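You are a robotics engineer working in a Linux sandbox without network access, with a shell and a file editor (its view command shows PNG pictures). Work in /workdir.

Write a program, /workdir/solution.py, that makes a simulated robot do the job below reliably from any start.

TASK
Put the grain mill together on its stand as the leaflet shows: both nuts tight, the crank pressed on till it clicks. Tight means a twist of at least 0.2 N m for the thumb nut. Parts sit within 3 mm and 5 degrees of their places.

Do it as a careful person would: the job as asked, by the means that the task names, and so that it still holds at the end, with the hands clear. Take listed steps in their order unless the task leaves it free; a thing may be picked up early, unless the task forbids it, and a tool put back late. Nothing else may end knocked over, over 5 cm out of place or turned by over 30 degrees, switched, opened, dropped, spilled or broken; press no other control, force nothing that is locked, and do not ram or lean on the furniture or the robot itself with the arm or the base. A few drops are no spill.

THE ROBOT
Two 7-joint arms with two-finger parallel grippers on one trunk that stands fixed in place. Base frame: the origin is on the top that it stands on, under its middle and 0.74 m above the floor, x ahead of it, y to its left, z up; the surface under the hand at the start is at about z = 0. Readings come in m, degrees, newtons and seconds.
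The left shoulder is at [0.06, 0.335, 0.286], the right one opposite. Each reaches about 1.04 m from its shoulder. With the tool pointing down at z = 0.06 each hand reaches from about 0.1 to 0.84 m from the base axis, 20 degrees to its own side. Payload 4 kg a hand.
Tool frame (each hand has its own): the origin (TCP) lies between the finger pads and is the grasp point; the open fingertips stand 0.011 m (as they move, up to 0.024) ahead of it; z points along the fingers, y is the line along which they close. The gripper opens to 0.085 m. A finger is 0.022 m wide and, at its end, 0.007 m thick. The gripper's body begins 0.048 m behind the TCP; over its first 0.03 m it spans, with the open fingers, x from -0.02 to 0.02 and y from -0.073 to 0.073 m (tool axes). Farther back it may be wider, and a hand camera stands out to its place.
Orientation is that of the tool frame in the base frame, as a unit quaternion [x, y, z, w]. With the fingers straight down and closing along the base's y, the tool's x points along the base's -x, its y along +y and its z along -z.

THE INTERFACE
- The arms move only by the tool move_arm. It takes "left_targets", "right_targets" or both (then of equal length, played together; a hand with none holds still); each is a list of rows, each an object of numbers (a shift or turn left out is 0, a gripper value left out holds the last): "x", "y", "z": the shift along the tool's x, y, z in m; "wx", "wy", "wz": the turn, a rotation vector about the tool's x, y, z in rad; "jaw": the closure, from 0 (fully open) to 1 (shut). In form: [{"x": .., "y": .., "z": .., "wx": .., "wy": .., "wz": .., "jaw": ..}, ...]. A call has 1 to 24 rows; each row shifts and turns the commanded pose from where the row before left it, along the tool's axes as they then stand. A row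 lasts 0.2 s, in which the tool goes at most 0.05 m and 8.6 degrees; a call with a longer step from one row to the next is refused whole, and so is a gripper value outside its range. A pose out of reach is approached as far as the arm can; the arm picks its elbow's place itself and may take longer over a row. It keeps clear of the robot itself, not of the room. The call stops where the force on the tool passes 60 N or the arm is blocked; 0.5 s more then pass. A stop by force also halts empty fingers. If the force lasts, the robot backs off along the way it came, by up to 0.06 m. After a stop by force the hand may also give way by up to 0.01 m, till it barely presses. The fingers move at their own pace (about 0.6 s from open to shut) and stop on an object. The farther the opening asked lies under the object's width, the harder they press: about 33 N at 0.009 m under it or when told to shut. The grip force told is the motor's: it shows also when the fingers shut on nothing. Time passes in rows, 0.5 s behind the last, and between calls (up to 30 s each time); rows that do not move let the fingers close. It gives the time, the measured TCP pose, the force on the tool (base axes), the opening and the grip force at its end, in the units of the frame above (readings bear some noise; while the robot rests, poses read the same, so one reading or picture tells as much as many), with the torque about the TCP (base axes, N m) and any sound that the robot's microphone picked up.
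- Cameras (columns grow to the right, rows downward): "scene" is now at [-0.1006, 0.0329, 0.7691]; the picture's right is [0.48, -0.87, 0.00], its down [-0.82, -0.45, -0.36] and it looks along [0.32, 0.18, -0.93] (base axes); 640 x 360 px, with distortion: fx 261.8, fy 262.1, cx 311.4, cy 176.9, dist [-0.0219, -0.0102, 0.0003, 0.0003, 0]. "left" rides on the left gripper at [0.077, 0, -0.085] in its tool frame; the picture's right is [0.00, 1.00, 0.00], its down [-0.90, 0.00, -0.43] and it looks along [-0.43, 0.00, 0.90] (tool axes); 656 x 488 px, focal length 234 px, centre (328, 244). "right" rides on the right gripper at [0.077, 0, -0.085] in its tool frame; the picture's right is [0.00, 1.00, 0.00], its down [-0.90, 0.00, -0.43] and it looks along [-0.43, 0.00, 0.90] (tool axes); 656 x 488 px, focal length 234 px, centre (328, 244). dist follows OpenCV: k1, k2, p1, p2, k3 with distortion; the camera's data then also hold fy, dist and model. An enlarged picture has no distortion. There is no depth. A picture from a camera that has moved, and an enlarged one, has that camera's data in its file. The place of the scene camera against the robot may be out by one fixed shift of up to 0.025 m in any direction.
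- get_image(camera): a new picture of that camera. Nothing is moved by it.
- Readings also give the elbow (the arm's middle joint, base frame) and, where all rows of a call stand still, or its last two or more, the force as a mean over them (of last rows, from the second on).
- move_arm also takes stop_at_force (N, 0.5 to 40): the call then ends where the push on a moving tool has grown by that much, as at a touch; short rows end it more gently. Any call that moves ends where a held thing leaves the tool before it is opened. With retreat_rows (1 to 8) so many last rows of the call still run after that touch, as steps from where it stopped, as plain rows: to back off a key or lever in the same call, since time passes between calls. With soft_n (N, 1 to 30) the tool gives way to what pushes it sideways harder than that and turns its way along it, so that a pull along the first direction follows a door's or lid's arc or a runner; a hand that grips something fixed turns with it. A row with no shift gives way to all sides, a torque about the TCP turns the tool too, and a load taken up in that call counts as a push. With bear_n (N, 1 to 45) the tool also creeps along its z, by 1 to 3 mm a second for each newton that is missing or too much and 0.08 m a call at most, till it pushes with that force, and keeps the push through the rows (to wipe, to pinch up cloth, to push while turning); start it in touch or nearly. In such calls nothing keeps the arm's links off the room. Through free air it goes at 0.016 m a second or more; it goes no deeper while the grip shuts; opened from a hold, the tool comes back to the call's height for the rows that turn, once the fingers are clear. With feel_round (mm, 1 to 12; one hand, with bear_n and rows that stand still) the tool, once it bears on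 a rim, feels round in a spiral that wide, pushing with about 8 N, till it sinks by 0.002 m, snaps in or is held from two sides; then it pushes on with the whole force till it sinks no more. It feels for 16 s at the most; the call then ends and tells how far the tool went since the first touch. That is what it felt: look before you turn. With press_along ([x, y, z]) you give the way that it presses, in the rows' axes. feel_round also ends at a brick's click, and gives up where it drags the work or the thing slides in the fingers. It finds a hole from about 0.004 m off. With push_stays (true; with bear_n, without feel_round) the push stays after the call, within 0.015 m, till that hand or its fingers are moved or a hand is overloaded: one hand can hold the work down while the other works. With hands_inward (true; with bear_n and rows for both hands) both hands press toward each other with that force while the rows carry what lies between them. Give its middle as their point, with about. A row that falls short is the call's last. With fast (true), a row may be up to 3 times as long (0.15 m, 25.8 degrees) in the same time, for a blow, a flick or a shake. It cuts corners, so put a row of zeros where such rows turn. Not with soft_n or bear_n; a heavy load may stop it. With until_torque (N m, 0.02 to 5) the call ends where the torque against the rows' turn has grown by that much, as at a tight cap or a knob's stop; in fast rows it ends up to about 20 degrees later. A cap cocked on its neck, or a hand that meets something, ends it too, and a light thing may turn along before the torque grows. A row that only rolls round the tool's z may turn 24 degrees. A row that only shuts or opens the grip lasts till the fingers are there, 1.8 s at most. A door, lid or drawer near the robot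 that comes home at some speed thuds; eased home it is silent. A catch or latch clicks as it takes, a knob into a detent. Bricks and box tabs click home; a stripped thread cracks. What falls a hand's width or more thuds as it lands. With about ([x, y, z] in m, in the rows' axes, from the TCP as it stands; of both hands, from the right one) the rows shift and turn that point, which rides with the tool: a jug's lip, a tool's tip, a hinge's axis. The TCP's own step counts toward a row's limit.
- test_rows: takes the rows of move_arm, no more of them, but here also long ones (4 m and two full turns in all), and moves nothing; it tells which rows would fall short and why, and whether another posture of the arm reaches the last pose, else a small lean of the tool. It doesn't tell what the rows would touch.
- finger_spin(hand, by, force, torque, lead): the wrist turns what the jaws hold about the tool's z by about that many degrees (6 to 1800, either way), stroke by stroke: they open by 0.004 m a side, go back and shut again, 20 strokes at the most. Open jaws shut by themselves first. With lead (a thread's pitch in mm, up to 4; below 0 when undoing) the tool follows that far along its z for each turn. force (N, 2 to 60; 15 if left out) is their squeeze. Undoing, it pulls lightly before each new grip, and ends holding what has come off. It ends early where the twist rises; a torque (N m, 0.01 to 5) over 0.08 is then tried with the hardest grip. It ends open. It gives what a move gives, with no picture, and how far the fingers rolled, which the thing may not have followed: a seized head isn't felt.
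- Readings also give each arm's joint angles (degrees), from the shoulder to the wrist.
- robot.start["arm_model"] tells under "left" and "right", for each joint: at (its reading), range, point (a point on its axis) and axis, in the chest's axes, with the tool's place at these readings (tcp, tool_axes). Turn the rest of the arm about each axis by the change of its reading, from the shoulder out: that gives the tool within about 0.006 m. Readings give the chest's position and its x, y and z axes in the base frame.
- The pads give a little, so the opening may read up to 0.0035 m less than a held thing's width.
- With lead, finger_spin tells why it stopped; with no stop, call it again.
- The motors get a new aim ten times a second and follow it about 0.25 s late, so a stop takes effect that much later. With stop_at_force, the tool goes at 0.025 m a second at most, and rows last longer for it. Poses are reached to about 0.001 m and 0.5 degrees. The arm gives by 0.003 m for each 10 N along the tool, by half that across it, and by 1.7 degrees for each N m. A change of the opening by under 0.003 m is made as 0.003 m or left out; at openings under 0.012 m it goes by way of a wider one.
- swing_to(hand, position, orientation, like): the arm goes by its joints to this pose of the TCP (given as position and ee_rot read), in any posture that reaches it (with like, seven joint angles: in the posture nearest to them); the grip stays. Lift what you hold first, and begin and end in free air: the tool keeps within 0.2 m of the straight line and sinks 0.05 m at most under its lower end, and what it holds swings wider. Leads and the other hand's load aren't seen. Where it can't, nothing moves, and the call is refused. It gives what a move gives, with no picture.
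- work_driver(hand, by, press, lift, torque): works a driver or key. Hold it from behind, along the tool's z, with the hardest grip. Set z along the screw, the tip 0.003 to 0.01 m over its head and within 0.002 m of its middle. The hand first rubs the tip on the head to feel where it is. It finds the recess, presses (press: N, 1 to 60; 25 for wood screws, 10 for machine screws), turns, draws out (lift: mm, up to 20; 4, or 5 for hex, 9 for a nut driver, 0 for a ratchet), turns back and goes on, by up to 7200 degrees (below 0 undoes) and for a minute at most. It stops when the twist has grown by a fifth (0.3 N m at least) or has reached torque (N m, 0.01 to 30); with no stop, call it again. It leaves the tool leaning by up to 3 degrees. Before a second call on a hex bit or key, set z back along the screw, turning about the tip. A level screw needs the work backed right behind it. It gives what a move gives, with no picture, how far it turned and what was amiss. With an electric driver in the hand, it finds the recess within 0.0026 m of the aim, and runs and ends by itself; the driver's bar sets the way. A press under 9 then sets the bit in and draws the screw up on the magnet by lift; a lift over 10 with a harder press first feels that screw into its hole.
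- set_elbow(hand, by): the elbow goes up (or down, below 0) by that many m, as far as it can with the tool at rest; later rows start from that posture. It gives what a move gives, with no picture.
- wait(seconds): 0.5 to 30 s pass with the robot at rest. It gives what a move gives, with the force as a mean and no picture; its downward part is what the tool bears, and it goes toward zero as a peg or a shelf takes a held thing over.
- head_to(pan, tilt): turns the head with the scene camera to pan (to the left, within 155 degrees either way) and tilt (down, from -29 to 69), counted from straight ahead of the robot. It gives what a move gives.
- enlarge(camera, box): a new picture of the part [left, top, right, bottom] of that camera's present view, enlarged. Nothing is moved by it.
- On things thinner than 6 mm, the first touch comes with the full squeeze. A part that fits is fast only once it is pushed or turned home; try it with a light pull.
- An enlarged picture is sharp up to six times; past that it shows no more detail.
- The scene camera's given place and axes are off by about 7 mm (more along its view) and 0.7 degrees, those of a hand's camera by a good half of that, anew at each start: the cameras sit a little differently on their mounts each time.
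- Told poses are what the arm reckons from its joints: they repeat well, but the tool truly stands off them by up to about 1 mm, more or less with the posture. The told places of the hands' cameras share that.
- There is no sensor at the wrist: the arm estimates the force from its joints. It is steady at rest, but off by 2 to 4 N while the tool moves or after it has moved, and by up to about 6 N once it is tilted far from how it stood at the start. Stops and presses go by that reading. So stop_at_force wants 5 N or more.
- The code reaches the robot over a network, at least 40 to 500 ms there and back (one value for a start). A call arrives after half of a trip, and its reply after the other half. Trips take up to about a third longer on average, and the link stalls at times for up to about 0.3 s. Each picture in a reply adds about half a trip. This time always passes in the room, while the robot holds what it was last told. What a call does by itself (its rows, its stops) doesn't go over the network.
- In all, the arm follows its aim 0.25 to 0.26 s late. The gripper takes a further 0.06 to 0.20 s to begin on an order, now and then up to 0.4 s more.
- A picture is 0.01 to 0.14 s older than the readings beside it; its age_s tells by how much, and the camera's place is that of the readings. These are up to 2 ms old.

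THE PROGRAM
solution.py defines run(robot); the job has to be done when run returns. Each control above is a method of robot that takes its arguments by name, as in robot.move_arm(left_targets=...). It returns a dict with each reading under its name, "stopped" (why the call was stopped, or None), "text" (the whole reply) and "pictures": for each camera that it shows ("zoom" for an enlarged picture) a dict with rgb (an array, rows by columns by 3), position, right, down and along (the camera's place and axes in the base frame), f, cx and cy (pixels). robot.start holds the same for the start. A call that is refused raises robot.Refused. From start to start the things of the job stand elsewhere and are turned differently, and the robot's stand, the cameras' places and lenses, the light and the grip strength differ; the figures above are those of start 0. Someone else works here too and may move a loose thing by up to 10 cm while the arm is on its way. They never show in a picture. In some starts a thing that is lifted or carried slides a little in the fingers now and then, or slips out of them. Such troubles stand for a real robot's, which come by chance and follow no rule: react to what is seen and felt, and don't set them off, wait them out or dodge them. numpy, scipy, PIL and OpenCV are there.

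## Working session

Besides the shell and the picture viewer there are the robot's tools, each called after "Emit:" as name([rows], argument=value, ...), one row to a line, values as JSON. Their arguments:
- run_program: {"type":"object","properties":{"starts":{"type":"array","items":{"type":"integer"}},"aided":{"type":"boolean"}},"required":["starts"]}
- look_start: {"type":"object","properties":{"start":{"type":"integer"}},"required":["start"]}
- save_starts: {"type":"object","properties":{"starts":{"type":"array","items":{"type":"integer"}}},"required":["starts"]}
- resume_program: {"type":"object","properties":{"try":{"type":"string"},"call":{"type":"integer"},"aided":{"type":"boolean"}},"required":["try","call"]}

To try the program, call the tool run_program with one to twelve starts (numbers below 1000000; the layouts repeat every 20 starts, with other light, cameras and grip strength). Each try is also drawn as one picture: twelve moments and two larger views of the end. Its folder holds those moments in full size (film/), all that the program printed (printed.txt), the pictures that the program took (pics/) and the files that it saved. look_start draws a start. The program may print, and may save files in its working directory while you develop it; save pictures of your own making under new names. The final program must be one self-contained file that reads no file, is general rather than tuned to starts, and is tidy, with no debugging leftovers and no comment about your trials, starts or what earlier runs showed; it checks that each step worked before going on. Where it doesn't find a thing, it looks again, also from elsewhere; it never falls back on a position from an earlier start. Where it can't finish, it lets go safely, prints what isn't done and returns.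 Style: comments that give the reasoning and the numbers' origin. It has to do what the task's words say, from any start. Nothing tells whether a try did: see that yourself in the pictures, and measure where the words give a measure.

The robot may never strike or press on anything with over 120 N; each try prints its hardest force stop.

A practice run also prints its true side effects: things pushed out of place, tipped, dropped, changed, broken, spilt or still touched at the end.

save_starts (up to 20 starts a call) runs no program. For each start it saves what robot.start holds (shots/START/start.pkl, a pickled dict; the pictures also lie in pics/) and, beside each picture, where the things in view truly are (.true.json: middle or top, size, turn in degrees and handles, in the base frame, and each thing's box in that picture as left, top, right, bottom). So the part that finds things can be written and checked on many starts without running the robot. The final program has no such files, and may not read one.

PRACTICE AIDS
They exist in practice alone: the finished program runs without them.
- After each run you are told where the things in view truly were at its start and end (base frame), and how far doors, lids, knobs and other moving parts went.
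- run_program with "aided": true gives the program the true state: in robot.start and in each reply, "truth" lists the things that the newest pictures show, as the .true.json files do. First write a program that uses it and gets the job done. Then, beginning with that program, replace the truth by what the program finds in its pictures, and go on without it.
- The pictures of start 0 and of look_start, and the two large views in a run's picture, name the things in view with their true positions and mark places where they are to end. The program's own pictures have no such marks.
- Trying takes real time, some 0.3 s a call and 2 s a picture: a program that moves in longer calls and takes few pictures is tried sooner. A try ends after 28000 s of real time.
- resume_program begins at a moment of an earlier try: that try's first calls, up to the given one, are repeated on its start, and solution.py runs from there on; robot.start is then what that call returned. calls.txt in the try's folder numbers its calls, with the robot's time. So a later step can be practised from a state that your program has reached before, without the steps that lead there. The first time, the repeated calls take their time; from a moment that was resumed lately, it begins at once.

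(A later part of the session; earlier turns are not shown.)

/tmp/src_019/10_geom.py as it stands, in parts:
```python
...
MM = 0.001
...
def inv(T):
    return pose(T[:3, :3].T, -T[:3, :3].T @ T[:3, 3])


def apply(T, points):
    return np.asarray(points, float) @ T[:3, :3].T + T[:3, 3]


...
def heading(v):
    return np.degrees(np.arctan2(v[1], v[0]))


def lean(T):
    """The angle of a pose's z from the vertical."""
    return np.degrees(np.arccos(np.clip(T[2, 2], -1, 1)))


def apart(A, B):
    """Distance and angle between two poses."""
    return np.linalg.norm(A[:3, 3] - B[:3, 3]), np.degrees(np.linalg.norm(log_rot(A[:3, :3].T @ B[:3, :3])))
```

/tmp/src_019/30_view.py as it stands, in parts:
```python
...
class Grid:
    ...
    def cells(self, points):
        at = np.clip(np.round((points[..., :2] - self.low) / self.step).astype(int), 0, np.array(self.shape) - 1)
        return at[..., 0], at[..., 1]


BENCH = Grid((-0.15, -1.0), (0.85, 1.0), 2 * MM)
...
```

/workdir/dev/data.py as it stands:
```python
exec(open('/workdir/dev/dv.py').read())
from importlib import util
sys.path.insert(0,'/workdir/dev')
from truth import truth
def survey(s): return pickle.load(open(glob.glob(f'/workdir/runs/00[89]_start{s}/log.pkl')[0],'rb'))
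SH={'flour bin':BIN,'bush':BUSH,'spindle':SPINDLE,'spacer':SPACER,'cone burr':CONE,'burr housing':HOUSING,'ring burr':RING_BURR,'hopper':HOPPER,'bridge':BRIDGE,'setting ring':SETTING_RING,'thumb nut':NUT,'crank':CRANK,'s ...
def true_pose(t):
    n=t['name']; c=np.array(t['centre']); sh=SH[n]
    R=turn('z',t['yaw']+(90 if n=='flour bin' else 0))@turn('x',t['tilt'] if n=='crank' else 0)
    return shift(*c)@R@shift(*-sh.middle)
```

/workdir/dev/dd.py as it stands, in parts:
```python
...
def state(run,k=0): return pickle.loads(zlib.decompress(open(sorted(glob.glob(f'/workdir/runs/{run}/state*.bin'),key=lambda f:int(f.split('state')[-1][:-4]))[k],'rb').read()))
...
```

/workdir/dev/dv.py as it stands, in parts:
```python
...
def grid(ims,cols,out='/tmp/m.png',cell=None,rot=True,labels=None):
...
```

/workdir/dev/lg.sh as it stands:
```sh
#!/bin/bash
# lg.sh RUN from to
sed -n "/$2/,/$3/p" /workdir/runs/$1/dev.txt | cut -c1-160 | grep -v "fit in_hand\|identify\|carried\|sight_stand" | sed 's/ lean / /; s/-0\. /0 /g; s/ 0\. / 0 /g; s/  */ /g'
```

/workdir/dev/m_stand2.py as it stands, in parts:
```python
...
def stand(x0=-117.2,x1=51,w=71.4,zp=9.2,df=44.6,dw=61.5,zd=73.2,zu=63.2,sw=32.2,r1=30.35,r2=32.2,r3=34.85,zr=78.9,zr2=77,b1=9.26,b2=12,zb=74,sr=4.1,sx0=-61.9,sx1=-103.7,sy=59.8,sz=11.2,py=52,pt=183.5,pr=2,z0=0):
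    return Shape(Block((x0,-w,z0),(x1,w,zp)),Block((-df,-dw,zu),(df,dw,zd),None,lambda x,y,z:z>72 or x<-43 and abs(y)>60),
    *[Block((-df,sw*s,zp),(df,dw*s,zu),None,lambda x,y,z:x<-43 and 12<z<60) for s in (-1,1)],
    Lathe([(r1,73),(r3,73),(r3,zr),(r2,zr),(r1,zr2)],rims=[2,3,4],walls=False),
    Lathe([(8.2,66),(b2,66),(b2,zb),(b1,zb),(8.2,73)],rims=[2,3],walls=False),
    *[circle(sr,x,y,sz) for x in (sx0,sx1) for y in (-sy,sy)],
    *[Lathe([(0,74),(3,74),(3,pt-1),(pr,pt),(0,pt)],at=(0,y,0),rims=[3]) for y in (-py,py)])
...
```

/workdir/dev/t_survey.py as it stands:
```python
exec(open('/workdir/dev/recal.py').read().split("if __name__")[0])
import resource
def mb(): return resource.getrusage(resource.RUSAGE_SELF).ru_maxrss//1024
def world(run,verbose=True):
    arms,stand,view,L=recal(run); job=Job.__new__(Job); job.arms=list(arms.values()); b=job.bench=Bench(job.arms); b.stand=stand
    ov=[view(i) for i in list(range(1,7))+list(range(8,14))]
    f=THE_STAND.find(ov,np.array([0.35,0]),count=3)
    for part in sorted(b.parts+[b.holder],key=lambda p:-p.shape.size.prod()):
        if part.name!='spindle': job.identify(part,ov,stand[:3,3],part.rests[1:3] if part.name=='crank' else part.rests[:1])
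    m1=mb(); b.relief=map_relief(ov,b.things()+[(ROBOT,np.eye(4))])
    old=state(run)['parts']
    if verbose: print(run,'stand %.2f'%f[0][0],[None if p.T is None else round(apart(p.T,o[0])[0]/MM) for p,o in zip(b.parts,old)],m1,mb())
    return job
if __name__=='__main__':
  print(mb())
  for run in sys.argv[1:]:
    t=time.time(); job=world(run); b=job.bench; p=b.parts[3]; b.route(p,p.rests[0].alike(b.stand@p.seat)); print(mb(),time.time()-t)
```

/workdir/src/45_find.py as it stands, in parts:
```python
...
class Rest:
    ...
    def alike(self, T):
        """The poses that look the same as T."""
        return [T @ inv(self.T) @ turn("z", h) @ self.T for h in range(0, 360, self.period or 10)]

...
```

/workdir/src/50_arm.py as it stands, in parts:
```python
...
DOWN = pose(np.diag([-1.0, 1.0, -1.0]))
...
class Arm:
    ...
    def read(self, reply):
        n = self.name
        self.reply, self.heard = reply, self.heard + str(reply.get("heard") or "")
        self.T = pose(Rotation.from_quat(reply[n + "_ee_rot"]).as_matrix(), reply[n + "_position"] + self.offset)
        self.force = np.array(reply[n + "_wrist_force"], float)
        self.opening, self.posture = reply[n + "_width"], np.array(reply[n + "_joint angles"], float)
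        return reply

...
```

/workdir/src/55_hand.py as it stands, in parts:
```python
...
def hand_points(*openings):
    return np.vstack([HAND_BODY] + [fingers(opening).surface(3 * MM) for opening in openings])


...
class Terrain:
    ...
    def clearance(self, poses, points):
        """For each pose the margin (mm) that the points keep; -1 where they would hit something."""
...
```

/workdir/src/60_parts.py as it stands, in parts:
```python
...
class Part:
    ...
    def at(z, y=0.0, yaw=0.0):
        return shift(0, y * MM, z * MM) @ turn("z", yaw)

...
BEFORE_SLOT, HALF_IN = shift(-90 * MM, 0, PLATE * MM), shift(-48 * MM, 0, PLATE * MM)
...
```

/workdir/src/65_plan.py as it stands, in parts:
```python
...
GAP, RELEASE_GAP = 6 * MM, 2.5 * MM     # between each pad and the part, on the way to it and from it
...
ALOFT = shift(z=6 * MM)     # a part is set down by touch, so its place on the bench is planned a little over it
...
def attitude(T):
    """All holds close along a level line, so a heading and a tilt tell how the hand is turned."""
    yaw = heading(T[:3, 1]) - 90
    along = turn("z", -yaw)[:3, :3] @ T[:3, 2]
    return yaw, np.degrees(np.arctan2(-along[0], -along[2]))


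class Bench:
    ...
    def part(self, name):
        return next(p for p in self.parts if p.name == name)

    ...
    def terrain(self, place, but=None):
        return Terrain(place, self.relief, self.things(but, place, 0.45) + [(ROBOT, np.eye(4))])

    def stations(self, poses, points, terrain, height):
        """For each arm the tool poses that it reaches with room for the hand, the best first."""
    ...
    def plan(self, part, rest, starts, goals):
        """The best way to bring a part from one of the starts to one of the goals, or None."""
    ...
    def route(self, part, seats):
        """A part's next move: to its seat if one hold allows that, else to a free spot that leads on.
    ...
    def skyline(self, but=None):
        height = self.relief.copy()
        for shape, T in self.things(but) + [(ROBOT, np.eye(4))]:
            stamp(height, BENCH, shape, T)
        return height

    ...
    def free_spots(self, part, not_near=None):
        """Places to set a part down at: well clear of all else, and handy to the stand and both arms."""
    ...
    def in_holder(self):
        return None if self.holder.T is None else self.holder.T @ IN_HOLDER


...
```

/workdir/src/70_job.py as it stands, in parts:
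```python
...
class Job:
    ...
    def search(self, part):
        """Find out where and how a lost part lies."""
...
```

```bash
cd /workdir; export OMP_NUM_THREADS=1; sed -i 's/job.identify(part,ov,stand\[:3,3\],part.rests\[1:3\]/job.identify(part,ov,part.rests[1:3]/' dev/t_survey.py; cat > /tmp/t6.py <<'E'
exec(open('/workdir/dev/t_survey.py').read().split("if __name__")[0])
for run in sys.argv[1:]:
    job=world(run); b=job.bench; old=state(run)['relief'].astype(np.float32)
    for tag,H in (('old',old),('new',b.relief)):
        lab,n=ndimage.label(H>0); print('  ',tag,[((BENCH.places[lab==k].mean(0)/MM).round().tolist(),int((lab==k).sum()),round(float(H[lab==k].max())/MM)) for k in range(1,n+1) if (lab==k).sum()<20000])
    b.part('spindle').T=b.in_holder(); line=''
    for p in b.parts:
        seat=b.stand@p.seat; line+=f" {p.name.split()[-1][:4]}="
        for k in range(4):
            if p.T is None: line+='LOST'; break
            pl,rest=b.route(p,p.rests[0].alike(b.stand@HALF_IN if p.name=='flour bin' else seat))
            if not pl: line+='NONE'; break
            line+=f"{pl.arm.name[0]}{lean(pl.hold.T@DOWN):.0f}/{pl.picks[0].cost:.0f}/{pl.places[0].cost:.0f}"
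            if rest is None: break
            line+='>'; p.T,p.rest=inv(ALOFT)@pl.places[0].T@inv(pl.grip),rest
        p.T=seat; p.mounted=True
    print('  ',line,flush=True)
E
(python3 /tmp/t6.py 019_start{4,6,7,9,11} > /tmp/o1 2>&1 &  python3 /tmp/t6.py 019_start{12,13,14,15,19} > /tmp/o2 2>&1; wait); cat /tmp/o1 /tmp/o2
```

```text
Traceback (most recent call last):
  File "/tmp/t6.py", line 1, in <module>
    exec(open('/workdir/dev/t_survey.py').read().split("if __name__")[0])
    ~~~~^^^^^^^^^^^^^^^^^^^^^^^^^^^^^^^^^^^^^^^^^^^^^^^^^^^^^^^^^^^^^^^^^
  File "<string>", line 1
    exec(open('/workdir/dev/recal.py').read().split("
                                                    ^
SyntaxError: unterminated string literal (detected at line 1)
Traceback (most recent call last):
  File "/tmp/t6.py", line 1, in <module>
    exec(open('/workdir/dev/t_survey.py').read().split("if __name__")[0])
    ~~~~^^^^^^^^^^^^^^^^^^^^^^^^^^^^^^^^^^^^^^^^^^^^^^^^^^^^^^^^^^^^^^^^^
  File "<string>", line 1
    exec(open('/workdir/dev/recal.py').read().split("
                                                    ^
SyntaxError: unterminated string literal (detected at line 1)
```

```bash
cd /workdir; export OMP_NUM_THREADS=1; sed -i '1s/.*/exec(open("\/workdir\/dev\/t_survey.py").read().split("\\nif __name__")[0])/' /tmp/t6.py; cp /tmp/t6.py dev/t_world.py
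(python3 /tmp/t6.py 019_start{4,6,7,9,11} > /tmp/o1 2>&1 &  python3 /tmp/t6.py 019_start{12,13,14,15,19} > /tmp/o2 2>&1; wait); cat /tmp/o1 /tmp/o2
```

```text
019_start4 stand 0.68 [0, 0, None, 0, 0, 0, 0, 0, 0, 0, 0, 0, 0, 0] 228 298
   old [([266.0, -499.0], 1282, 150), ([343.0, 496.0], 3941, 165), ([251.0, 605.0], 214, 60), ([284.0, -764.0], 975, 105), ([360.0, 725.0], 5398, 210), ([329.0, -381.0], 947, 60), ([320.0, 606.0], 205, 60), ([353.0, -629.0], 1759, 150), ([386.0, -749.0], 1718, 135), ([388.0, -503.0], 1412, 120), ([387.0, 607.0], 704, 60), ([447.0, -404.0], 326, 90), ([446.0, 606.0], 768, 120), ([443.0, 26.0], 187, 75), ([471.0, -580.0], 365, 90)]
   new [([266.0, -499.0], 1282, 150), ([343.0, 496.0], 3936, 165), ([251.0, 605.0], 214, 60), ([284.0, -764.0], 972, 105), ([360.0, 725.0], 5400, 210), ([329.0, -381.0], 949, 60), ([320.0, 606.0], 205, 60), ([353.0, -629.0], 1759, 150), ([386.0, -749.0], 1718, 135), ([388.0, -503.0], 1412, 120), ([387.0, 607.0], 705, 60), ([447.0, -404.0], 326, 90), ([446.0, 606.0], 768, 120), ([471.0, -580.0], 365, 90)]
    bin=r15/1/2 bush=l25/1/3 spin=r0/1/1 spac=l40/1/3 burr=l45/1/3 hous=r40/3/3 burr=r40/3/2 hopp=r15/1/2 brid=l0/1/1 nut=r0/1/1 nut=r0/4/1 bush=l0/3/1 ring=l0/1/1 cran=r35/1/2>r30/3/1>l0/1/1
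019_start6 stand 0.77 [0, 1, None, 0, 0, 0, 0, 0, 0, 1, 0, 0, 0, 0] 298 319
   old [([266.0, -500.0], 1177, 150), ([344.0, 498.0], 4036, 165), ([253.0, 608.0], 220, 60), ([280.0, -764.0], 1077, 105), ([359.0, 728.0], 5332, 195), ([328.0, -383.0], 1223, 165), ([321.0, 608.0], 217, 60), ([353.0, -630.0], 1711, 165), ([386.0, -750.0], 1682, 135), ([388.0, -503.0], 1431, 120), ([389.0, 609.0], 706, 60), ([447.0, -405.0], 314, 75), ([447.0, 605.0], 714, 120), ([471.0, -580.0], 349, 90)]
   new [([266.0, -500.0], 1182, 150), ([344.0, 498.0], 4033, 165), ([252.0, 608.0], 221, 60), ([281.0, -764.0], 1070, 105), ([359.0, 728.0], 5326, 195), ([328.0, -383.0], 1221, 165), ([321.0, 608.0], 216, 60), ([354.0, -630.0], 1709, 150), ([386.0, -750.0], 1679, 135), ([388.0, -503.0], 1435, 120), ([388.0, 608.0], 699, 60), ([447.0, -405.0], 318, 75), ([447.0, 605.0], 719, 120), ([471.0, -580.0], 350, 90)]
    bin=r15/2/2 bush=l0/1/2 spin=r0/1/1 spac=r35/1/3 burr=r40/7/2 hous=r40/1/3 burr=l40/1/4 hopp=r15/1/2 brid=l0/1/1 nut=r0/1/1 nut=r0/1/1 bush=l15/3/1 ring=l0/1/1 cran=r30/2/1>l0/1/1
019_start7 stand 0.73 [1, 1, None, 1, 0, 1, 0, 1, 1, 1, 1, 1, 0, 1] 319 319
   old [([266.0, -403.0], 1197, 150), ([277.0, -653.0], 828, 90), ([344.0, 598.0], 3926, 210), ([329.0, -280.0], 970, 60), ([333.0, -769.0], 1688, 135), ([319.0, 707.0], 231, 60), ([353.0, -527.0], 1618, 120), ([389.0, -652.0], 1510, 135), ([388.0, -402.0], 1392, 105), ([387.0, 707.0], 728, 60), ([428.0, -747.0], 121, 45), ([436.0, 197.0], 117, 75), ([440.0, 708.0], 502, 30), ([450.0, -305.0], 270, 75), ([486.0, -597.0], 1676, 120), ([473.0, -480.0], 327, 75)]
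   new [([266.0, -404.0], 1206, 150), ([277.0, -653.0], 836, 90), ([343.0, 598.0], 3911, 210), ([329.0, -280.0], 972, 60), ([333.0, -769.0], 1687, 135), ([319.0, 708.0], 236, 60), ([353.0, -528.0], 1621, 120), ([389.0, -652.0], 1507, 135), ([388.0, -402.0], 1388, 105), ([385.0, 708.0], 738, 60), ([428.0, -748.0], 126, 45), ([449.0, -304.0], 286, 75), ([440.0, 708.0], 492, 30), ([486.0, -598.0], 1678, 120), ([472.0, -481.0], 315, 75)]
    bin=r30/1/2 bush=r0/1/2 spin=l0/1/1 spac=l35/1/3 burr=r45/1/2 hous=r45/1/2 burr=r45/1/2 hopp=r30/1/2 brid=l0/1/1 nut=r35/1/1 nut=l35/3/1 bush=r0/1/2 ring=l0/1/1 cran=l0/1/1>r30/3/1>l0/1/1
019_start9 stand 0.81 [0, 0, None, 0, 0, 0, 0, 0, 0, 0, 0, 0, 0, 0] 319 319
   old [([267.0, -499.0], 1210, 150), ([343.0, 497.0], 3923, 165), ([252.0, 608.0], 230, 60), ([284.0, -766.0], 923, 105), ([363.0, 727.0], 5735, 210), ([329.0, -382.0], 907, 60), ([320.0, 608.0], 220, 60), ([354.0, -629.0], 1703, 150), ([388.0, -750.0], 1673, 135), ([388.0, -503.0], 1411, 105), ([387.0, 608.0], 687, 60), ([448.0, -404.0], 304, 90), ([446.0, 607.0], 737, 120), ([473.0, -579.0], 334, 75), ([500.0, -663.0], 124, 30)]
   new [([267.0, -499.0], 1211, 150), ([343.0, 497.0], 3926, 165), ([252.0, 608.0], 230, 60), ([284.0, -766.0], 921, 105), ([363.0, 727.0], 5736, 210), ([329.0, -382.0], 907, 60), ([320.0, 608.0], 220, 60), ([354.0, -629.0], 1703, 150), ([388.0, -750.0], 1673, 135), ([388.0, -503.0], 1411, 105), ([387.0, 608.0], 688, 60), ([448.0, -404.0], 304, 90), ([446.0, 607.0], 739, 120), ([473.0, -579.0], 334, 75), ([500.0, -663.0], 124, 30)]
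    bin=r0/1/1 bush=r0/1/2 spin=l15/1/1 spac=l35/1/3 burr=r45/4/2 hous=r45/1/3 burr=l25/1/3 hopp=l0/1/2 brid=r20/4/1 nut=r0/1/1 nut=l0/1/1 bush=l0/1/1 ring=l0/1/1 cran=r45/1/1>r0/1/1
019_start11 stand 0.73 [0, 0, None, 0, 0, 0, 0, 0, 0, 0, 0, 0, 0, 0] 319 319
   old [([268.0, -455.0], 1306, 150), ([344.0, 546.0], 3923, 165), ([257.0, 658.0], 152, 45), ([289.0, -713.0], 680, 90), ([359.0, 758.0], 6304, 195), ([332.0, -333.0], 988, 60), ([335.0, -806.0], 1341, 135), ([321.0, 657.0], 227, 75), ([354.0, -581.0], 1653, 150), ([388.0, -704.0], 1586, 135), ([389.0, -454.0], 1445, 120), ([427.0, -799.0], 145, 45), ([448.0, -355.0], 325, 75), ([449.0, 629.0], 301, 60), ([473.0, -533.0], 337, 75), ([492.0, -628.0], 778, 75)]
   new [([268.0, -455.0], 1307, 150), ([344.0, 546.0], 3923, 165), ([257.0, 658.0], 152, 45), ([289.0, -713.0], 681, 90), ([359.0, 758.0], 6306, 195), ([332.0, -333.0], 986, 60), ([335.0, -806.0], 1341, 135), ([321.0, 657.0], 227, 75), ([353.0, -581.0], 1654, 150), ([388.0, -704.0], 1585, 135), ([389.0, -454.0], 1444, 120), ([427.0, -799.0], 145, 45), ([448.0, -355.0], 325, 75), ([449.0, 629.0], 301, 60), ([473.0, -533.0], 337, 75), ([492.0, -628.0], 779, 75)]
    bin=r15/1/1 bush=l0/1/2 spin=l15/1/1 spac=r35/1/4 burr=r45/1/2 hous=r45/2/2 burr=r45/1/2 hopp=l0/1/2 brid=l0/1/1 nut=r0/1/1 nut=l0/1/1 bush=l0/1/1 ring=l0/1/1 cran=r20/1/1>r30/3/1>l0/1/1
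019_start12 stand 0.77 [0, 0, None, 0, 0, 1, 0, 0, 0, 0, 0, 0, 0, 0] 228 289
   old [([224.0, -598.0], 992, 120), ([203.0, 507.0], 204, 60), ([296.0, 398.0], 3772, 165), ([330.0, 632.0], 5167, 210), ([279.0, -481.0], 1195, 150), ([271.0, 507.0], 213, 60), ([303.0, -731.0], 1885, 150), ([303.0, 754.0], 691, 105), ([338.0, -603.0], 1444, 105), ([338.0, 507.0], 652, 60), ([397.0, -503.0], 318, 45), ([396.0, 779.0], 652, 90), ([398.0, 507.0], 650, 60), ([419.0, -681.0], 439, 90)]
   new [([224.0, -598.0], 990, 120), ([204.0, 507.0], 209, 60), ([296.0, 398.0], 3775, 165), ([330.0, 631.0], 5141, 210), ([279.0, -481.0], 1197, 150), ([271.0, 507.0], 209, 60), ([303.0, -731.0], 1884, 150), ([303.0, 754.0], 692, 105), ([338.0, -603.0], 1444, 105), ([338.0, 507.0], 654, 60), ([397.0, -503.0], 319, 45), ([396.0, 779.0], 640, 90), ([399.0, 507.0], 679, 60), ([419.0, -681.0], 436, 90)]
    bin=r0/2/2 bush=l25/1/2 spin=r0/1/1 spac=l40/1/3 burr=l45/1/2 hous=r40/2/4 burr=l40/1/3 hopp=r0/1/2 brid=l0/1/1 nut=r0/1/1 nut=l0/1/1 bush=l0/3/1 ring=l0/1/1 cran=r30/2/3>r0/1/1
019_start13 stand 0.80 [1, 0, None, 0, 1, 0, 1, 0, 0, 0, 0, 0, 1, 0] 289 312
   old [([266.0, -500.0], 1230, 150), ([343.0, 497.0], 3992, 165), ([251.0, 607.0], 222, 60), ([282.0, -763.0], 1090, 105), ([361.0, 726.0], 5558, 195), ([330.0, -383.0], 944, 60), ([319.0, 607.0], 215, 60), ([354.0, -630.0], 1731, 165), ([387.0, -750.0], 1705, 135), ([388.0, -503.0], 1421, 105), ([387.0, 608.0], 700, 60), ([447.0, -405.0], 331, 90), ([446.0, 606.0], 744, 120), ([472.0, -580.0], 364, 90), ([499.0, -665.0], 264, 30)]
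   new [([266.0, -500.0], 1239, 150), ([343.0, 496.0], 4001, 165), ([251.0, 606.0], 219, 60), ([282.0, -763.0], 1092, 105), ([361.0, 726.0], 5569, 195), ([329.0, -382.0], 955, 60), ([319.0, 606.0], 215, 60), ([353.0, -630.0], 1734, 165), ([387.0, -750.0], 1715, 135), ([388.0, -503.0], 1419, 105), ([387.0, 608.0], 702, 60), ([447.0, -405.0], 344, 90), ([446.0, 606.0], 737, 120), ([471.0, -580.0], 364, 90), ([498.0, -665.0], 265, 30)]
    bin=r0/1/1 bush=l0/1/2 spin=l15/1/1 spac=l25/1/3 burr=r45/1/2 hous=r40/3/3 burr=r40/2/2 hopp=l0/1/2 brid=l0/1/1 nut=r15/1/1 nut=r0/1/1 bush=l0/1/1 ring=l0/1/1 cran=l45/3/1>l0/1/1
019_start14 stand 0.77 [0, 0, None, 0, 0, 0, 0, 0, 0, 0, 0, 0, 0, 0] 312 318
   old [([267.0, -404.0], 1243, 150), ([344.0, 598.0], 4017, 210), ([281.0, -651.0], 762, 90), ([258.0, 709.0], 130, 45), ([330.0, -281.0], 948, 60), ([332.0, -770.0], 1698, 135), ([320.0, 707.0], 241, 75), ([354.0, -529.0], 1652, 120), ([388.0, -653.0], 1504, 135), ([388.0, -403.0], 1411, 105), ([387.0, 707.0], 746, 60), ([431.0, -748.0], 216, 60), ([447.0, -303.0], 301, 75), ([439.0, 709.0], 356, 30), ([486.0, -598.0], 1671, 135), ([473.0, -482.0], 316, 75)]
   new [([267.0, -404.0], 1244, 150), ([344.0, 598.0], 4021, 210), ([281.0, -651.0], 762, 90), ([258.0, 709.0], 130, 45), ([330.0, -281.0], 951, 60), ([332.0, -770.0], 1698, 135), ([320.0, 707.0], 241, 75), ([354.0, -529.0], 1652, 120), ([388.0, -653.0], 1504, 135), ([388.0, -403.0], 1411, 105), ([387.0, 707.0], 746, 60), ([431.0, -748.0], 216, 60), ([447.0, -303.0], 301, 75), ([439.0, 709.0], 356, 30), ([486.0, -598.0], 1671, 135), ([473.0, -482.0], 316, 75)]
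    bin=l30/3/2>r30/1/2 bush=r0/1/2 spin=l15/1/1 spac=l25/3/3 burr=r45/1/2 hous=r45/2/2 burr=r45/1/2 hopp=l0/1/2 brid=l20/1/1 nut=r0/1/1 nut=l0/1/1 bush=r0/3/2 ring=l0/1/1 cran=l30/1/1>r0/1/2
019_start15 stand 0.73 [0, 0, None, 0, 0, 0, 0, 0, 0, 0, 0, 0, 0, 0] 318 318
   old [([267.0, -501.0], 1230, 150), ([344.0, 496.0], 3938, 165), ([253.0, 606.0], 220, 60), ([282.0, -766.0], 1039, 105), ([356.0, 726.0], 5063, 195), ([329.0, -383.0], 928, 60), ([322.0, 606.0], 214, 60), ([353.0, -631.0], 1720, 150), ([386.0, -751.0], 1663, 135), ([387.0, -503.0], 1433, 105), ([389.0, 607.0], 714, 60), ([447.0, -405.0], 315, 90), ([447.0, 605.0], 797, 120), ([471.0, -581.0], 340, 75)]
   new [([267.0, -501.0], 1229, 150), ([344.0, 496.0], 3941, 165), ([253.0, 606.0], 220, 60), ([283.0, -767.0], 1001, 105), ([356.0, 726.0], 5062, 195), ([329.0, -383.0], 927, 60), ([322.0, 607.0], 215, 60), ([353.0, -631.0], 1720, 150), ([386.0, -751.0], 1663, 135), ([387.0, -503.0], 1432, 105), ([389.0, 607.0], 713, 60), ([447.0, -405.0], 314, 90), ([447.0, 605.0], 797, 120), ([471.0, -581.0], 339, 75)]
    bin=r15/1/2 bush=l0/1/2 spin=r15/1/1 spac=l45/1/3 burr=l40/1/5 hous=r45/1/3 burr=r40/1/2 hopp=l0/1/2 brid=r0/2/1 nut=l0/1/1 nut=l15/2/1 bush=l0/1/1 ring=l0/1/1 cran=l0/2/1>r30/3/1>l0/1/1
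019_start19 stand 0.65 [None, 0, None, 1, 0, 0, 0, 0, 0, 0, 0, 0, 0, 0] 318 318
   old [([90.0, -216.0], 1637, 135), ([342.0, 97.0], 3862, 195), ([256.0, 458.0], 440, 90), ([253.0, 207.0], 215, 60), ([270.0, 551.0], 575, 90), ([377.0, 332.0], 5205, 150), ([332.0, -786.0], 2170, 165), ([321.0, 207.0], 215, 60), ([351.0, 457.0], 558, 75), ([368.0, 553.0], 371, 75), ([387.0, 207.0], 702, 60), ([439.0, -802.0], 288, 45), ([447.0, 483.0], 418, 75), ([447.0, 208.0], 767, 120)]
   new [([90.0, -216.0], 1638, 135), ([342.0, 97.0], 3863, 195), ([256.0, 458.0], 440, 90), ([253.0, 207.0], 215, 60), ([270.0, 551.0], 575, 90), ([377.0, 332.0], 5205, 150), ([332.0, -786.0], 2170, 165), ([321.0, 207.0], 215, 60), ([351.0, 457.0], 556, 75), ([368.0, 553.0], 367, 75), ([387.0, 207.0], 702, 60), ([439.0, -802.0], 290, 45), ([447.0, 483.0], 422, 75), ([447.0, 208.0], 767, 120)]
    bin=LOST bush=r25/2/4 spin=r0/1/1 spac=r35/1/4 burr=r40/1/5 hous=r40/3/5 burr=r40/2/5 hopp=r0/1/2 brid=r20/1/1 nut=r0/2/1 nut=r0/2/1 bush=r0/1/1 ring=r25/2/1 cran=r30/1/2>l30/2/1>r0/3/2
```

```bash
cd /workdir; export OMP_NUM_THREADS=1; rm -f /tmp/world*.pkl; (python3 dev/t_plan.py 0 1 3 2 5 > /tmp/o1 2>&1 &  python3 dev/t_plan.py 16 17 18 19 8 10 > /tmp/o2 2>&1; wait); cat /tmp/o1 /tmp/o2; for a in "019_start9 == cone == burr.h" ; do dev/lg.sh 019_start9 "== cone" "== burr h" | grep -v "fit " | head -30; done; dev/lg.sh 019_start12 "== flour" "== lower" | head -50
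```

```text
0: bin=r0/2/1 bush=l0/1/2 spin=r0/1/1 spac=r35/3/2 burr=l40/6/5 hous=r45/2/3 burr=l25/1/3 hopp=l0/1/2 brid=r20/1/1 nut=r0/1/1 nut=l0/1/1 bush=l0/1/1 ring=l0/1/1 cran=r30/3/1>l0/1/1 10s
1: bin=r0/1/1 bush=l0/1/2 spin=r15/1/1 spac=r35/2/2 burr=r45/4/2 hous=r45/4/3 burr=r40/2/2 hopp=l0/1/2 brid=l20/1/1 nut=l0/1/1 nut=r0/1/1 bush=l0/1/1 ring=r0/1/1 cran=r30/2/1>l0/1/1 12s
3: bin=r0/2/1 bush=r0/1/2 spin=r0/1/1 spac=l35/2/3 burr=r45/2/2 hous=r45/3/3 burr=r45/1/3 hopp=l0/1/2 brid=l0/1/1 nut=r0/1/1 nut=r0/1/1 bush=l15/1/1 ring=r0/1/1 cran=r45/4/1>l0/1/1 13s
2: bin=r0/2/1 bush=r0/1/2 spin=l15/1/1 spac=r35/1/2 burr=r45/2/2 hous=r45/2/2 burr=r40/2/2 hopp=l15/2/2 brid=l0/1/2 nut=l0/2/1 nut=r0/1/1 bush=r0/1/2 ring=l0/1/1 cran=l45/1/2>r0/1/2 13s
5: bin=r15/3/2 bush=l0/1/2 spin=l15/1/1 spac=r35/1/3 burr=r45/2/2 hous=r45/1/3 burr=r25/1/3 hopp=r15/1/2 brid=l20/1/1 nut=r15/1/1 nut=r0/1/1 bush=l15/1/1 ring=l0/1/1 cran=l0/1/1>r45/2/1>l0/1/1 37s
16: bin=l15/1/2 bush=r0/1/2 spin=r0/1/1 spac=l35/1/3 burr=l45/1/2 hous=l40/1/2 burr=l40/2/2 hopp=r0/1/2 brid=l20/1/1 nut=r0/1/1 nut=r0/1/1 bush=l0/1/1 ring=r0/1/1 cran=l35/1/2>l30/2/1>r0/1/1 34s
17: bin=r15/1/2 bush=r0/2/2 spin=r0/1/1 spac=l35/2/3 burr=r45/3/2 hous=r45/1/3 burr=l40/1/4 hopp=l0/1/2 brid=r35/1/1 nut=l0/1/1 nut=l0/1/1 bush=l0/1/1 ring=l0/1/1 cran=r30/3/1>l0/1/1 12s
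18: bin=r15/1/2 bush=l0/1/2 spin=l15/1/1 spac=r40/3/2 burr=r40/2/2 hous=r40/1/2 burr=l40/1/5 hopp=l0/1/2 brid=l0/1/1 nut=r35/1/1 nut=r15/1/1 bush=l0/1/1 ring=l0/1/1 cran=l30/2/2>r0/1/2 13s
19: bin=NONE bush=r0/1/3 spin=r0/1/1 spac=r35/1/4 burr=r40/1/5 hous=r40/3/5 burr=r40/2/5 hopp=r0/1/2 brid=r20/1/1 nut=r0/2/1 nut=r0/2/1 bush=l25/1/2 ring=r25/2/1 cran=r30/1/2>l30/1/1>r0/3/2 42s
8: bin=l0/1/1 bush=l0/1/2 spin=r0/1/1 spac=r35/2/3 burr=l45/2/2 hous=l45/3/3 burr=l40/1/3 hopp=l0/1/2 brid=r0/1/1 nut=l0/1/1 nut=l25/1/1 bush=r0/1/1 ring=r0/1/1 cran=r30/4/5>r0/1/1 12s
10: bin=r0/1/1 bush=r0/1/2 spin=l15/1/1 spac=r45/3/3 burr=l45/2/2 hous=l45/2/3 burr=l40/3/2 hopp=r0/1/2 brid=l0/1/1 nut=r0/1/1 nut=l0/1/1 bush=l15/1/1 ring=r0/1/1 cran=l30/2/1>r0/1/2 12s
[252 682] == cone burr MB 336
[252 682] route left tilt 45 pick 1.7 place 3.4 
[257 702] judge [-0.6 -0.3 0 ] [0. 0 0.] 0.41 v034 err [-0.6 -0.5 0 ] 0.0/0
[260 706] judge [-0.2 0.4 0 ] [0. 0 0.] 0.38 v035 err [-0.9 -0.1 0 ] 0.0/0
[268 719] taken, opening 32.4
[270 722] stop: row 6 (left hand): the held thing left the tool; the comman | F [-2.3 0.6 -1.3] z 137.6 {}
[271 723] MISHAP in put_on/thread/carry/check_grip the cone burr slipped out
[271 723] search cone burr [303.1 40.2 126.1]
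[291 802] examined cone burr [251.2 19.1 0 ] 189 0.31 (array([244.3, 16.1, 1.2]), ' err [-0.7 0.1 0.3] 15.7/19') views to 62
[291 802] found cone burr [244.3 16.1 0 ] err [-0.7 0.1 -0.9] 15.7/19
[291 802] route left tilt 8 pick 1.7 place 0.8 via spot
[296 814] judge [-0.6 0.1 0 ] [0 0 -1.8] 0.23 v038 err [-1.3 0.2 -0.9] 15.7/19
[296 814] MISHAP in take/spot the cone burr isn't where it was seen
[296 814] search cone burr [244.3 16.1 17.1]
[314 895] examined cone burr [247.5 16.3 10. ] 189 0.32 (array([244.5, 15.7, 0.4]), ' err [-0.5 -0.3 -0.2] 17.1/19') views to 68
[314 895] found cone burr [244.5 15.7 0 ] err [-0.5 -0.3 -0.6] 17.1/19
[314 895] route left tilt 7 pick 1.7 place 0.8 via spot
[319 907] judge [-0.1 -0.2 0 ] [0 0 -1.7] 0.25 v039 err [-0.6 -0.4 -0.6] 17.1/19
[322 911] judge [0.2 0.3 0 ] [0. 0 2.3] 0.24 v040 err [-0.4 -0.3 -0.6] 17.1/19
[322 911] MISHAP in take/spot the cone burr isn't where it was seen
[322 911] search cone burr [244.4 15.6 17.4]
[341 995] examined cone burr [258.2 15.4 10. ] 189 0.19 (array([245. , 17.3, 11.8]), ' err [0 1.3 10.2] 12.7/19') views to 75
[350 1012] examined cone burr [249. 27.6 10. ] 189 0.34 (array([244.4, 15.5, 1. ]), ' err [-0.6 -0.5 0.3] 16.7/19') views to 78
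[350 1012] found cone burr [244.4 15.5 0 ] err [-0.6 -0.5 -0.7] 16.7/19
[350 1012] route right tilt -14 pick 2.2 place 0.6 via spot
[356 1041] judge [-1.2 0.3 0 ] [0. 0 2.8] 0.46 v041 err [-1.8 -0.4 -0.7] 16.7/19
[359 1046] judge [-0.5 0.5 0 ] [ 0 0 -0.] 0.54 v042 err [-2.2 0.1 -0.7] 16.7/19
[367 1058] taken, opening 32.4
[371 1062] gauge True base 0.61 err [-2.8 0.3 0.4] 0.1/2
[372 1068] stop: row 18 (right hand): TOUCH by as mu | F [-0.2 1.2 -0.5] z 26.1 {}
[ 64 239] == flour bin MB 322
[ 64 239] route left tilt 15 pick 3.5 place 1.6 
[ 69 283] judge [ 0.5 -0.2 0 ] [ 0 0 -0.1] 0.45 v001 err [ 0.5 0.4 -0.2] 0.0/0
[ 72 288] judge [-0.1 0.1 0 ] [ 0 0 -0.2] 0.41 v002 err [ 0.4 0.5 -0.1] 0.0/0
[ 79 297] fit note_grasp [-0.2 -0.1 0 ] [0 0 -0.1] 0.49 v003 err [ 0 -0.1 -0.2] 0.3/0
[ 80 299] taken, opening 60.0
[ 84 306] gauge True base 0.49 err [0 -0.1 -0.5] 0.4/0
[ 85 308] stop: row 4 (left hand): the held thing left the tool; the comman | F [ 1.1 -1. -0.4] z 97.2 {}
[ 86 310] MISHAP in slide_in/check_grip the flour bin slipped out
[ 86 310] search flour bin [229.7 -49.6 72.8]
[106 415] examined flour bin [197.1 -54.5 0 ] 90 0.30 (array([199. , -52.7, -1. ]), ' err [-2. 0.3 -6. ] 4.4/14') views to 29
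[106 415] found flour bin [199. -52.7 0 ] err [-2. 0.3 -8.1] 0.0/14
[106 415] route left tilt 15 pick 1.3 place 1.6 
[112 442] judge [-5.4 1.1 0 ] [0. 0 2.] 0.38 v006 err [-7.4 1. -8.1] 0.0/14
[115 447] judge [-0.3 -4.6 0 ] [0. 0 0.6] 0.31 v007 err [-7.6 -3.6 -8.1] 0.0/14
[115 447] MISHAP in take the flour bin has moved
[115 447] route left tilt 15 pick 1.1 place 1.6 
[121 454] judge [ 0.4 5.1 0 ] [0. 0 0.3] 0.38 v008 err [-7.3 1.4 -8.2] 0.0/14
[124 459] judge [-0.2 -3.2 0 ] [ 0 0 -0.3] 0.28 v009 err [-7.5 -1.8 -8.2] 0.0/14
[131 468] fit note_grasp [0.6 0.1 0 ] [0 0 0.8] 0.41 v010 err [-6. 0.8 -8.2] 0.4/13
[132 471] taken, opening 60.4
[136 474] gauge True base 0.41 err [-6.5 -0.3 -8.3] 0.2/13
[139 481] pressed (6,) {} [222.1 -50.7 56.9] F [-2. 0.8 8. ]
[143 486] fit note_grasp [ 0.8 0 0 ] [0 0 0.1] 0.10 v013 err [ -3.5 0.1 -16.1] 0.0/48
[147 492] stop: row 3 (left hand): TOUCH by as much | F [-0.1 -0.1 -1.1] z 59.2 {}
[148 492] MISHAP in slide_in the bin caught in its slot
[148 492] put back
[153 502] gauge True base 0.14 err [ 3.5 -0.8 -16.7] 0.3/48
[154 507] stop: row 19 (left hand): TOUCH by as muc | F [ 0.2 -0.1 2.6] z 47.0 {}
[155 509] pressed (6,) {} [185.1 101.5 47. ] F [0.5 0.4 5.4]
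[157 513] search flour bin [176. 104. 22.8]
[174 548] examined flour bin [153.7 110.4 0 ] 90 0.44 (array([154.1, 110.3, -0.5]), ' err [ 3.1 -1.7 -0.1] 0.7/0') views to 42
[174 548] found flour bin [154.1 110.3 0 ] err [ 3.1 -1.7 -0.1] 0.0/0
[174 548] route right tilt -0 pick 0.8 place 1.4 
[180 580] judge [-2.5 1. 0 ] [ 0 0 -0.] 0.39 v016 err [ 0.6 -0.7 -0.1] 0.0/0
[183 585] judge [ 0.2 -0.3 0 ] [ 0 0 -0.4] 0.36 v017 err [ 0.8 -1.1 -0.2] 0.0/0
[190 594] fit note_grasp [-0.3 -0.1 0 ] [0. 0 0.4] 0.37 v018 err [ 0.5 -0.7 -0.2] 0.0/0
[191 596] taken, opening 60.0
[195 603] gauge True base 0.40 err [-1.2 0.3 0 ] 0.2/0
[197 608] stop: row 7 (right hand): TOUCH by as muc | F [ 1.1 -0.7 -0.4] z 53.1 {}
[198 611] pressed (6,) {} [214.1 -50.5 53.2] F [ 1.2 -1.8 7.7]
[202 616] fit note_grasp [-0.1 -0.2 0 ] [0 0 -0.3] 0.31 v021 err [-0.6 -0.8 -0.1] 0.0/0
[214 645] approach left [201.3 -50.2 54.2]
[219 659] pressed (10,) {} [259.4 -50.2 54.2] F [-10.3 -0.4 3.6]
[220 660] == lower bush MB 337
```

```bash
cd /workdir; export OMP_NUM_THREADS=1; python3 - <<'E'
import glob,re,numpy as np
good=[];bad=[];ex=[]
for f in sorted(glob.glob('runs/01[6-9]*/dev.txt')):
    part=''
    for l in open(f):
        m=re.search(r'== (.*) MB',l)
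        if m: part=m[1]
        m=re.search(r'judge .*\] ([\d.]+) (v\d+)\s+err \[(.*)\]',l)
        if m:
            e=np.linalg.norm(np.array(m[3].split(),float)[:2]); (good if e<4 else bad).append((float(m[1]),part,f.split('/')[1][1:].replace('start',''),round(e)))
        m=re.search(r'examined (.*?) \[.*?\] \d+ ([\d.]+) .*err \[(.*?)\]',l)
        if m: ex.append((float(m[2]),m[1],round(np.linalg.norm(np.array(m[3].split(),float)))))
print(len(good),sorted(good)[:14]); print(sorted(bad)[::-1]); print(sorted(ex))
E
cat > /tmp/t7.py <<'E'
exec(open('/workdir/dev/t_plan.py').read().split("\nif __name__")[0])
b=world(19); p=b.parts[0]; print(p.T[:3,3],heading(p.T[:,0])); print([(q.name,(q.T[:2,3]/MM).round().tolist()) for q in b.parts[1:]+[b.holder] if apart(q.T,p.T)[0]<0.15])
here=b.terrain(p.T[:3,3],p)
for h in p.rest.holds:
    T=p.T@h.T; pts=hand_points(h.width,h.width+2*GAP); at=apply(T,pts); bad=at[at[:,2]<=here.levels[0][here.grid.cells(at)]]
    s=b.stations([T],pts,here,0.31)
    print(np.round(attitude(h.T)),h.width,(h.frame[:2,3]/MM).round(),here.clearance([T],pts),len(bad),(bad.mean(0)/MM).round() if len(bad) else '',[[round(x.cost,1) for x in v] for v in s.values()])
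E
python3 /tmp/t7.py
```

```text
664 [(0.22, '', '16_3', 1), (0.23, '', '16_2', 1), (0.23, '', '16_3', 1), (0.23, '', '16_3', 1), (0.23, 'cone burr', '19_9', 1), (0.23, 'hopper', '17_0', 1), (0.24, '', '16_2', 1), (0.24, '', '16_2', 1), (0.24, '', '16_2', 1), (0.24, '', '16_2', 1), (0.24, '', '16_2', 2), (0.24, '', '16_3', 1), (0.24, '', '16_3', 1), (0.24, '', '16_3', 1)]
[(0.67, '', '16_3', 5), (0.49, '', '16_3', 4), (0.38, 'flour bin', '19_12', 7), (0.38, 'flour bin', '19_12', 7), (0.31, 'flour bin', '19_12', 8), (0.28, 'flour bin', '19_12', 8), (0.03, 'flour bin', '19_9', 59), (0.01, 'ring burr', '19_12', 64), (0.01, 'flour bin', '19_13', 100), (0.0, 'left thumb nut', '19_11', 96), (0.0, 'crank', '17_5', 66)]
[(0.01, 'flour bin', 253), (0.01, 'flour bin', 253), (0.01, 'flour bin', 255), (0.01, 'flour bin', 261), (0.01, 'flour bin', 266), (0.01, 'flour bin', 271), (0.01, 'flour bin', 273), (0.01, 'flour bin', 274), (0.01, 'flour bin', 278), (0.01, 'flour bin', 284), (0.01, 'flour bin', 296), (0.01, 'flour bin', 301), (0.01, 'flour bin', 301), (0.01, 'flour bin', 311), (0.01, 'flour bin', 313), (0.01, 'flour bin', 317), (0.01, 'flour bin', 318), (0.01, 'flour bin', 319), (0.01, 'flour bin', 322), (0.02, 'flour bin', 430), (0.02, 'flour bin', 430), (0.02, 'flour bin', 430), (0.04, 'flour bin', 417), (0.04, 'flour bin', 417), (0.04, 'flour bin', 418), (0.05, 'flour bin', 417), (0.05, 'flour bin', 417), (0.05, 'flour bin', 417), (0.06, 'flour bin', 411), (0.06, 'flour bin', 415), (0.19, 'cone burr', 10), (0.3, 'flour bin', 6), (0.31, 'cone burr', 1), (0.32, 'cone burr', 1), (0.34, 'cone burr', 1), (0.35, 'cone burr', 1), (0.42, 'flour bin', 2), (0.43, 'flour bin', 2), (0.44, 'flour bin', 4), (0.45, 'flour bin', 2), (0.45, 'flour bin', 2), (0.47, 'right thumb nut', 1), (0.49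, 'flour bin', 1), (0.5, 'flour bin', 1), (0.51, 'crank', 1), (0.52, 'setting ring', 1), (0.52, 'setting ring', 2), (0.53, 'ring burr', 1), (0.54, 'right thumb nut', 1), (0.55, 'crank', 1), (0.56, 'crank', 1), (0.56, 'crank', 2), (0.57, 'burr housing', 0), (0.57, 'left thumb nut', 1), (0.59, 'hopper', 1), (0.62, 'crank', 1), (0.64, 'burr housing', 0), (0.64, 'crank', 1), (0.66, 'crank', 2), (0.66, 'upper bush', 1), (0.67, 'upper bush', 2), (0.71, 'spacer', 1)]
[ 0.0936 -0.2161  0.0001] 17.000000000000004
[]
[ 0. -0.] 0.06 [-12.   0.] [-1.] 97 [  90. -289.  113.] [[], []]
[ 0. 15.] 0.06 [-12.   0.] [4.] 0  [[np.float64(4.8)], []]
[ 0. 30.] 0.06 [-12.   0.] [11.] 0  [[np.float64(3.9)], []]
[ 0. -0.] 0.06 [-26.   0.] [-1.] 648 [  79. -289.  102.] [[], []]
[ 0. 20.] 0.06 [-26.   0.] [-1.] 2 [  88. -288.   67.] [[], []]
[ 0. 35.] 0.06 [-26.   0.] [4.] 0  [[np.float64(4.6)], []]
[ 0. -0.] 0.06 [4. 0.] [2.] 0  [[np.float64(6.1)], []]
[ 0. 20.] 0.06 [4. 0.] [11.] 0  [[np.float64(3.9)], []]
[ 0. 35.] 0.06 [4. 0.] [11.] 0  [[np.float64(3.4)], [np.float64(3.7)]]
[ 0. -0.] 0.06 [26.  0.] [4.] 0  [[np.float64(5.1)], []]
[ 0. 20.] 0.06 [26.  0.] [11.] 0  [[np.float64(3.6)], []]
[ 0. 35.] 0.06 [26.  0.] [11.] 0  [[np.float64(2.9)], [np.float64(3.2)]]
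[ 0. -0.] 0.004 [  0. -28.] [-1.] 702 [  74. -290.  244.] [[], []]
[ 0. 20.] 0.004 [  0. -28.] [1.] 0  [[np.float64(7.5)], []]
[ 0. 35.] 0.004 [  0. -28.] [11.] 0  [[np.float64(4.4)], [np.float64(3.9)]]
[ 0. -0.] 0.004 [ 0. 28.] [11.] 0  [[np.float64(3.4)], []]
[ 0. 20.] 0.004 [ 0. 28.] [11.] 0  [[np.float64(2.8)], []]
[ 0. 35.] 0.004 [ 0. 28.] [11.] 0  [[np.float64(2.4)], [np.float64(3.4)]]
[-180.   -0.] 0.06 [-12.   0.] [-1.] 97 [  90. -289.  113.] [[], []]
[-180.   15.] 0.06 [-12.   0.] [-1.] 865 [  74. -290.  111.] [[], []]
[-180.   30.] 0.06 [-12.   0.] [-1.] 1457 [  60. -292.  101.] [[], []]
[-180.   -0.] 0.06 [-26.   0.] [-1.] 648 [  79. -289.  102.] [[], []]
[-180.   20.] 0.06 [-26.   0.] [-1.] 1660 [  60. -291.   99.] [[], []]
[-180.   35.] 0.06 [-26.   0.] [-1.] 1930 [  48. -293.   87.] [[], []]
[-180.   -0.] 0.06 [4. 0.] [7.] 0  [[np.float64(4.2)], []]
[-180.   20.] 0.06 [4. 0.] [-1.] 496 [  79. -290.  115.] [[], []]
[-180.   35.] 0.06 [4. 0.] [-1.] 1084 [  65. -292.  102.] [[], []]
[-180.   -0.] 0.06 [26.  0.] [11.] 0  [[np.float64(3.1)], []]
[-180.   20.] 0.06 [26.  0.] [-1.] 12 [  91. -290.  128.] [[], []]
[-180.   35.] 0.06 [26.  0.] [-1.] 462 [  78. -290.  110.] [[], []]
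[-180.   -0.] 0.004 [  0. -28.] [-1.] 368 [  87. -289.  270.] [[], []]
[-180.   20.] 0.004 [  0. -28.] [-1.] 2970 [  64. -300.  182.] [[], []]
[-180.   35.] 0.004 [  0. -28.] [-1.] 3170 [  56. -300.  131.] [[], []]
[-180.   -0.] 0.004 [ 0. 28.] [11.] 0  [[np.float64(3.0)], []]
[-180.   20.] 0.004 [ 0. 28.] [11.] 0  [[np.float64(4.5)], []]
[-180.   35.] 0.004 [ 0. 28.] [11.] 0  [[np.float64(6.1)], []]
```

```bash
cd /workdir; export OMP_NUM_THREADS=1; cat > /tmp/t7.py <<'E'
exec(open('/workdir/dev/t_plan.py').read().split("\nif __name__")[0])
b=world(19); p=b.parts[0]; seats=p.rests[0].alike(b.stand@HALF_IN)
spots=b.free_spots(p); print([(s/MM).round().tolist() for s in spots])
for s in spots:
    goals=p.rest.at(s); on=b.plan(p,p.rest,goals,seats); print((s/MM).round(), on and (on.arm.name,round(on.cost,1)))
    if on:
        g=[x.T@inv(on.grip) for x in on.picks[:8]]; print([round(heading(T[:,0])) for T in g], b.plan(p,p.rest,[p.T],[ALOFT@T for T in g]), b.plan(p,p.rest,[p.T],[ALOFT@T for T in goals]))
H=b.skyline(); im=np.uint8(np.clip(H/0.25,0,1)**0.5*255)[50:400,100:700]; cv2.imwrite('/tmp/m.png',cv2.resize(im[::-1,::-1],None,fx=1.5,fy=1.5))
E
python3 /tmp/t7.py
```

```text
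[[186.0, -138.0], [192.0, -68.0], [178.0, -208.0], [256.0, -148.0], [456.0, -652.0], [424.0, -716.0], [142.0, -728.0], [142.0, -480.0]]
[ 186. -138.] None
[192. -68.] None
[ 178. -208.] None
[ 256. -148.] None
[ 456. -652.] None
[ 424. -716.] None
[ 142. -728.] None
[ 142. -480.] None
```

View /tmp/m.png

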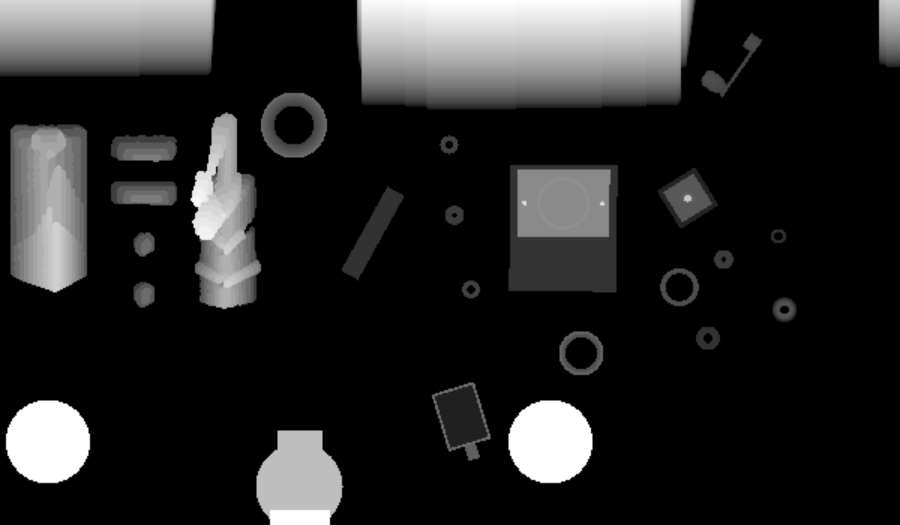

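```bash
cd /workdir; export OMP_NUM_THREADS=1; cat > /tmp/t7.py <<'E'
exec(open('/workdir/dev/t_plan.py').read().split("\nif __name__")[0])
for s in (19,18):
  b=world(s); p=b.parts[0]; goal=b.stand@HALF_IN; print(b.stand[:3,3],heading(b.stand[:,0]))
  there=b.terrain(goal[:3,3],p)
  for h in p.rest.holds:
    T=goal@h.T; pts=hand_points(h.width,h.width+2*RELEASE_GAP); at=apply(T,pts); bad=at[at[:,2]<=there.levels[0][there.grid.cells(at)]]
    s=b.stations([T],pts,there,0.31)
    if len(bad)<30: print(np.round(attitude(h.T)),h.width,(h.frame[:2,3]/MM).round(),there.clearance([T],pts),len(bad),(bad.mean(0)/MM).round() if len(bad) else '',[[round(float(x.cost),1) for x in v] for v in s.values()])
E
python3 /tmp/t7.py
```

```text
[ 0.3778 -0.3522 -0.    ] -0.35608265301788433
[ 0. -0.] 0.06 [-26.   0.] [7.] 0  [[], []]
[-180.   15.] 0.06 [-12.   0.] [4.] 0  [[], []]
[-180.   -0.] 0.06 [-26.   0.] [7.] 0  [[], []]
[-180.   20.] 0.06 [-26.   0.] [11.] 0  [[], []]
[ 0.3816  0.1534 -0.    ] -0.10856889393453173
[ 0. -0.] 0.06 [-26.   0.] [7.] 0  [[2.6], [1.2]]
[-180.   15.] 0.06 [-12.   0.] [4.] 0  [[], [1.5]]
[-180.   30.] 0.06 [-12.   0.] [4.] 0  [[], [1.5]]
[-180.   -0.] 0.06 [-26.   0.] [7.] 0  [[2.3], [1.1]]
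[-180.   20.] 0.06 [-26.   0.] [11.] 0  [[], [0.8]]
[-180.   35.] 0.06 [-26.   0.] [11.] 0  [[], [1.0]]
```

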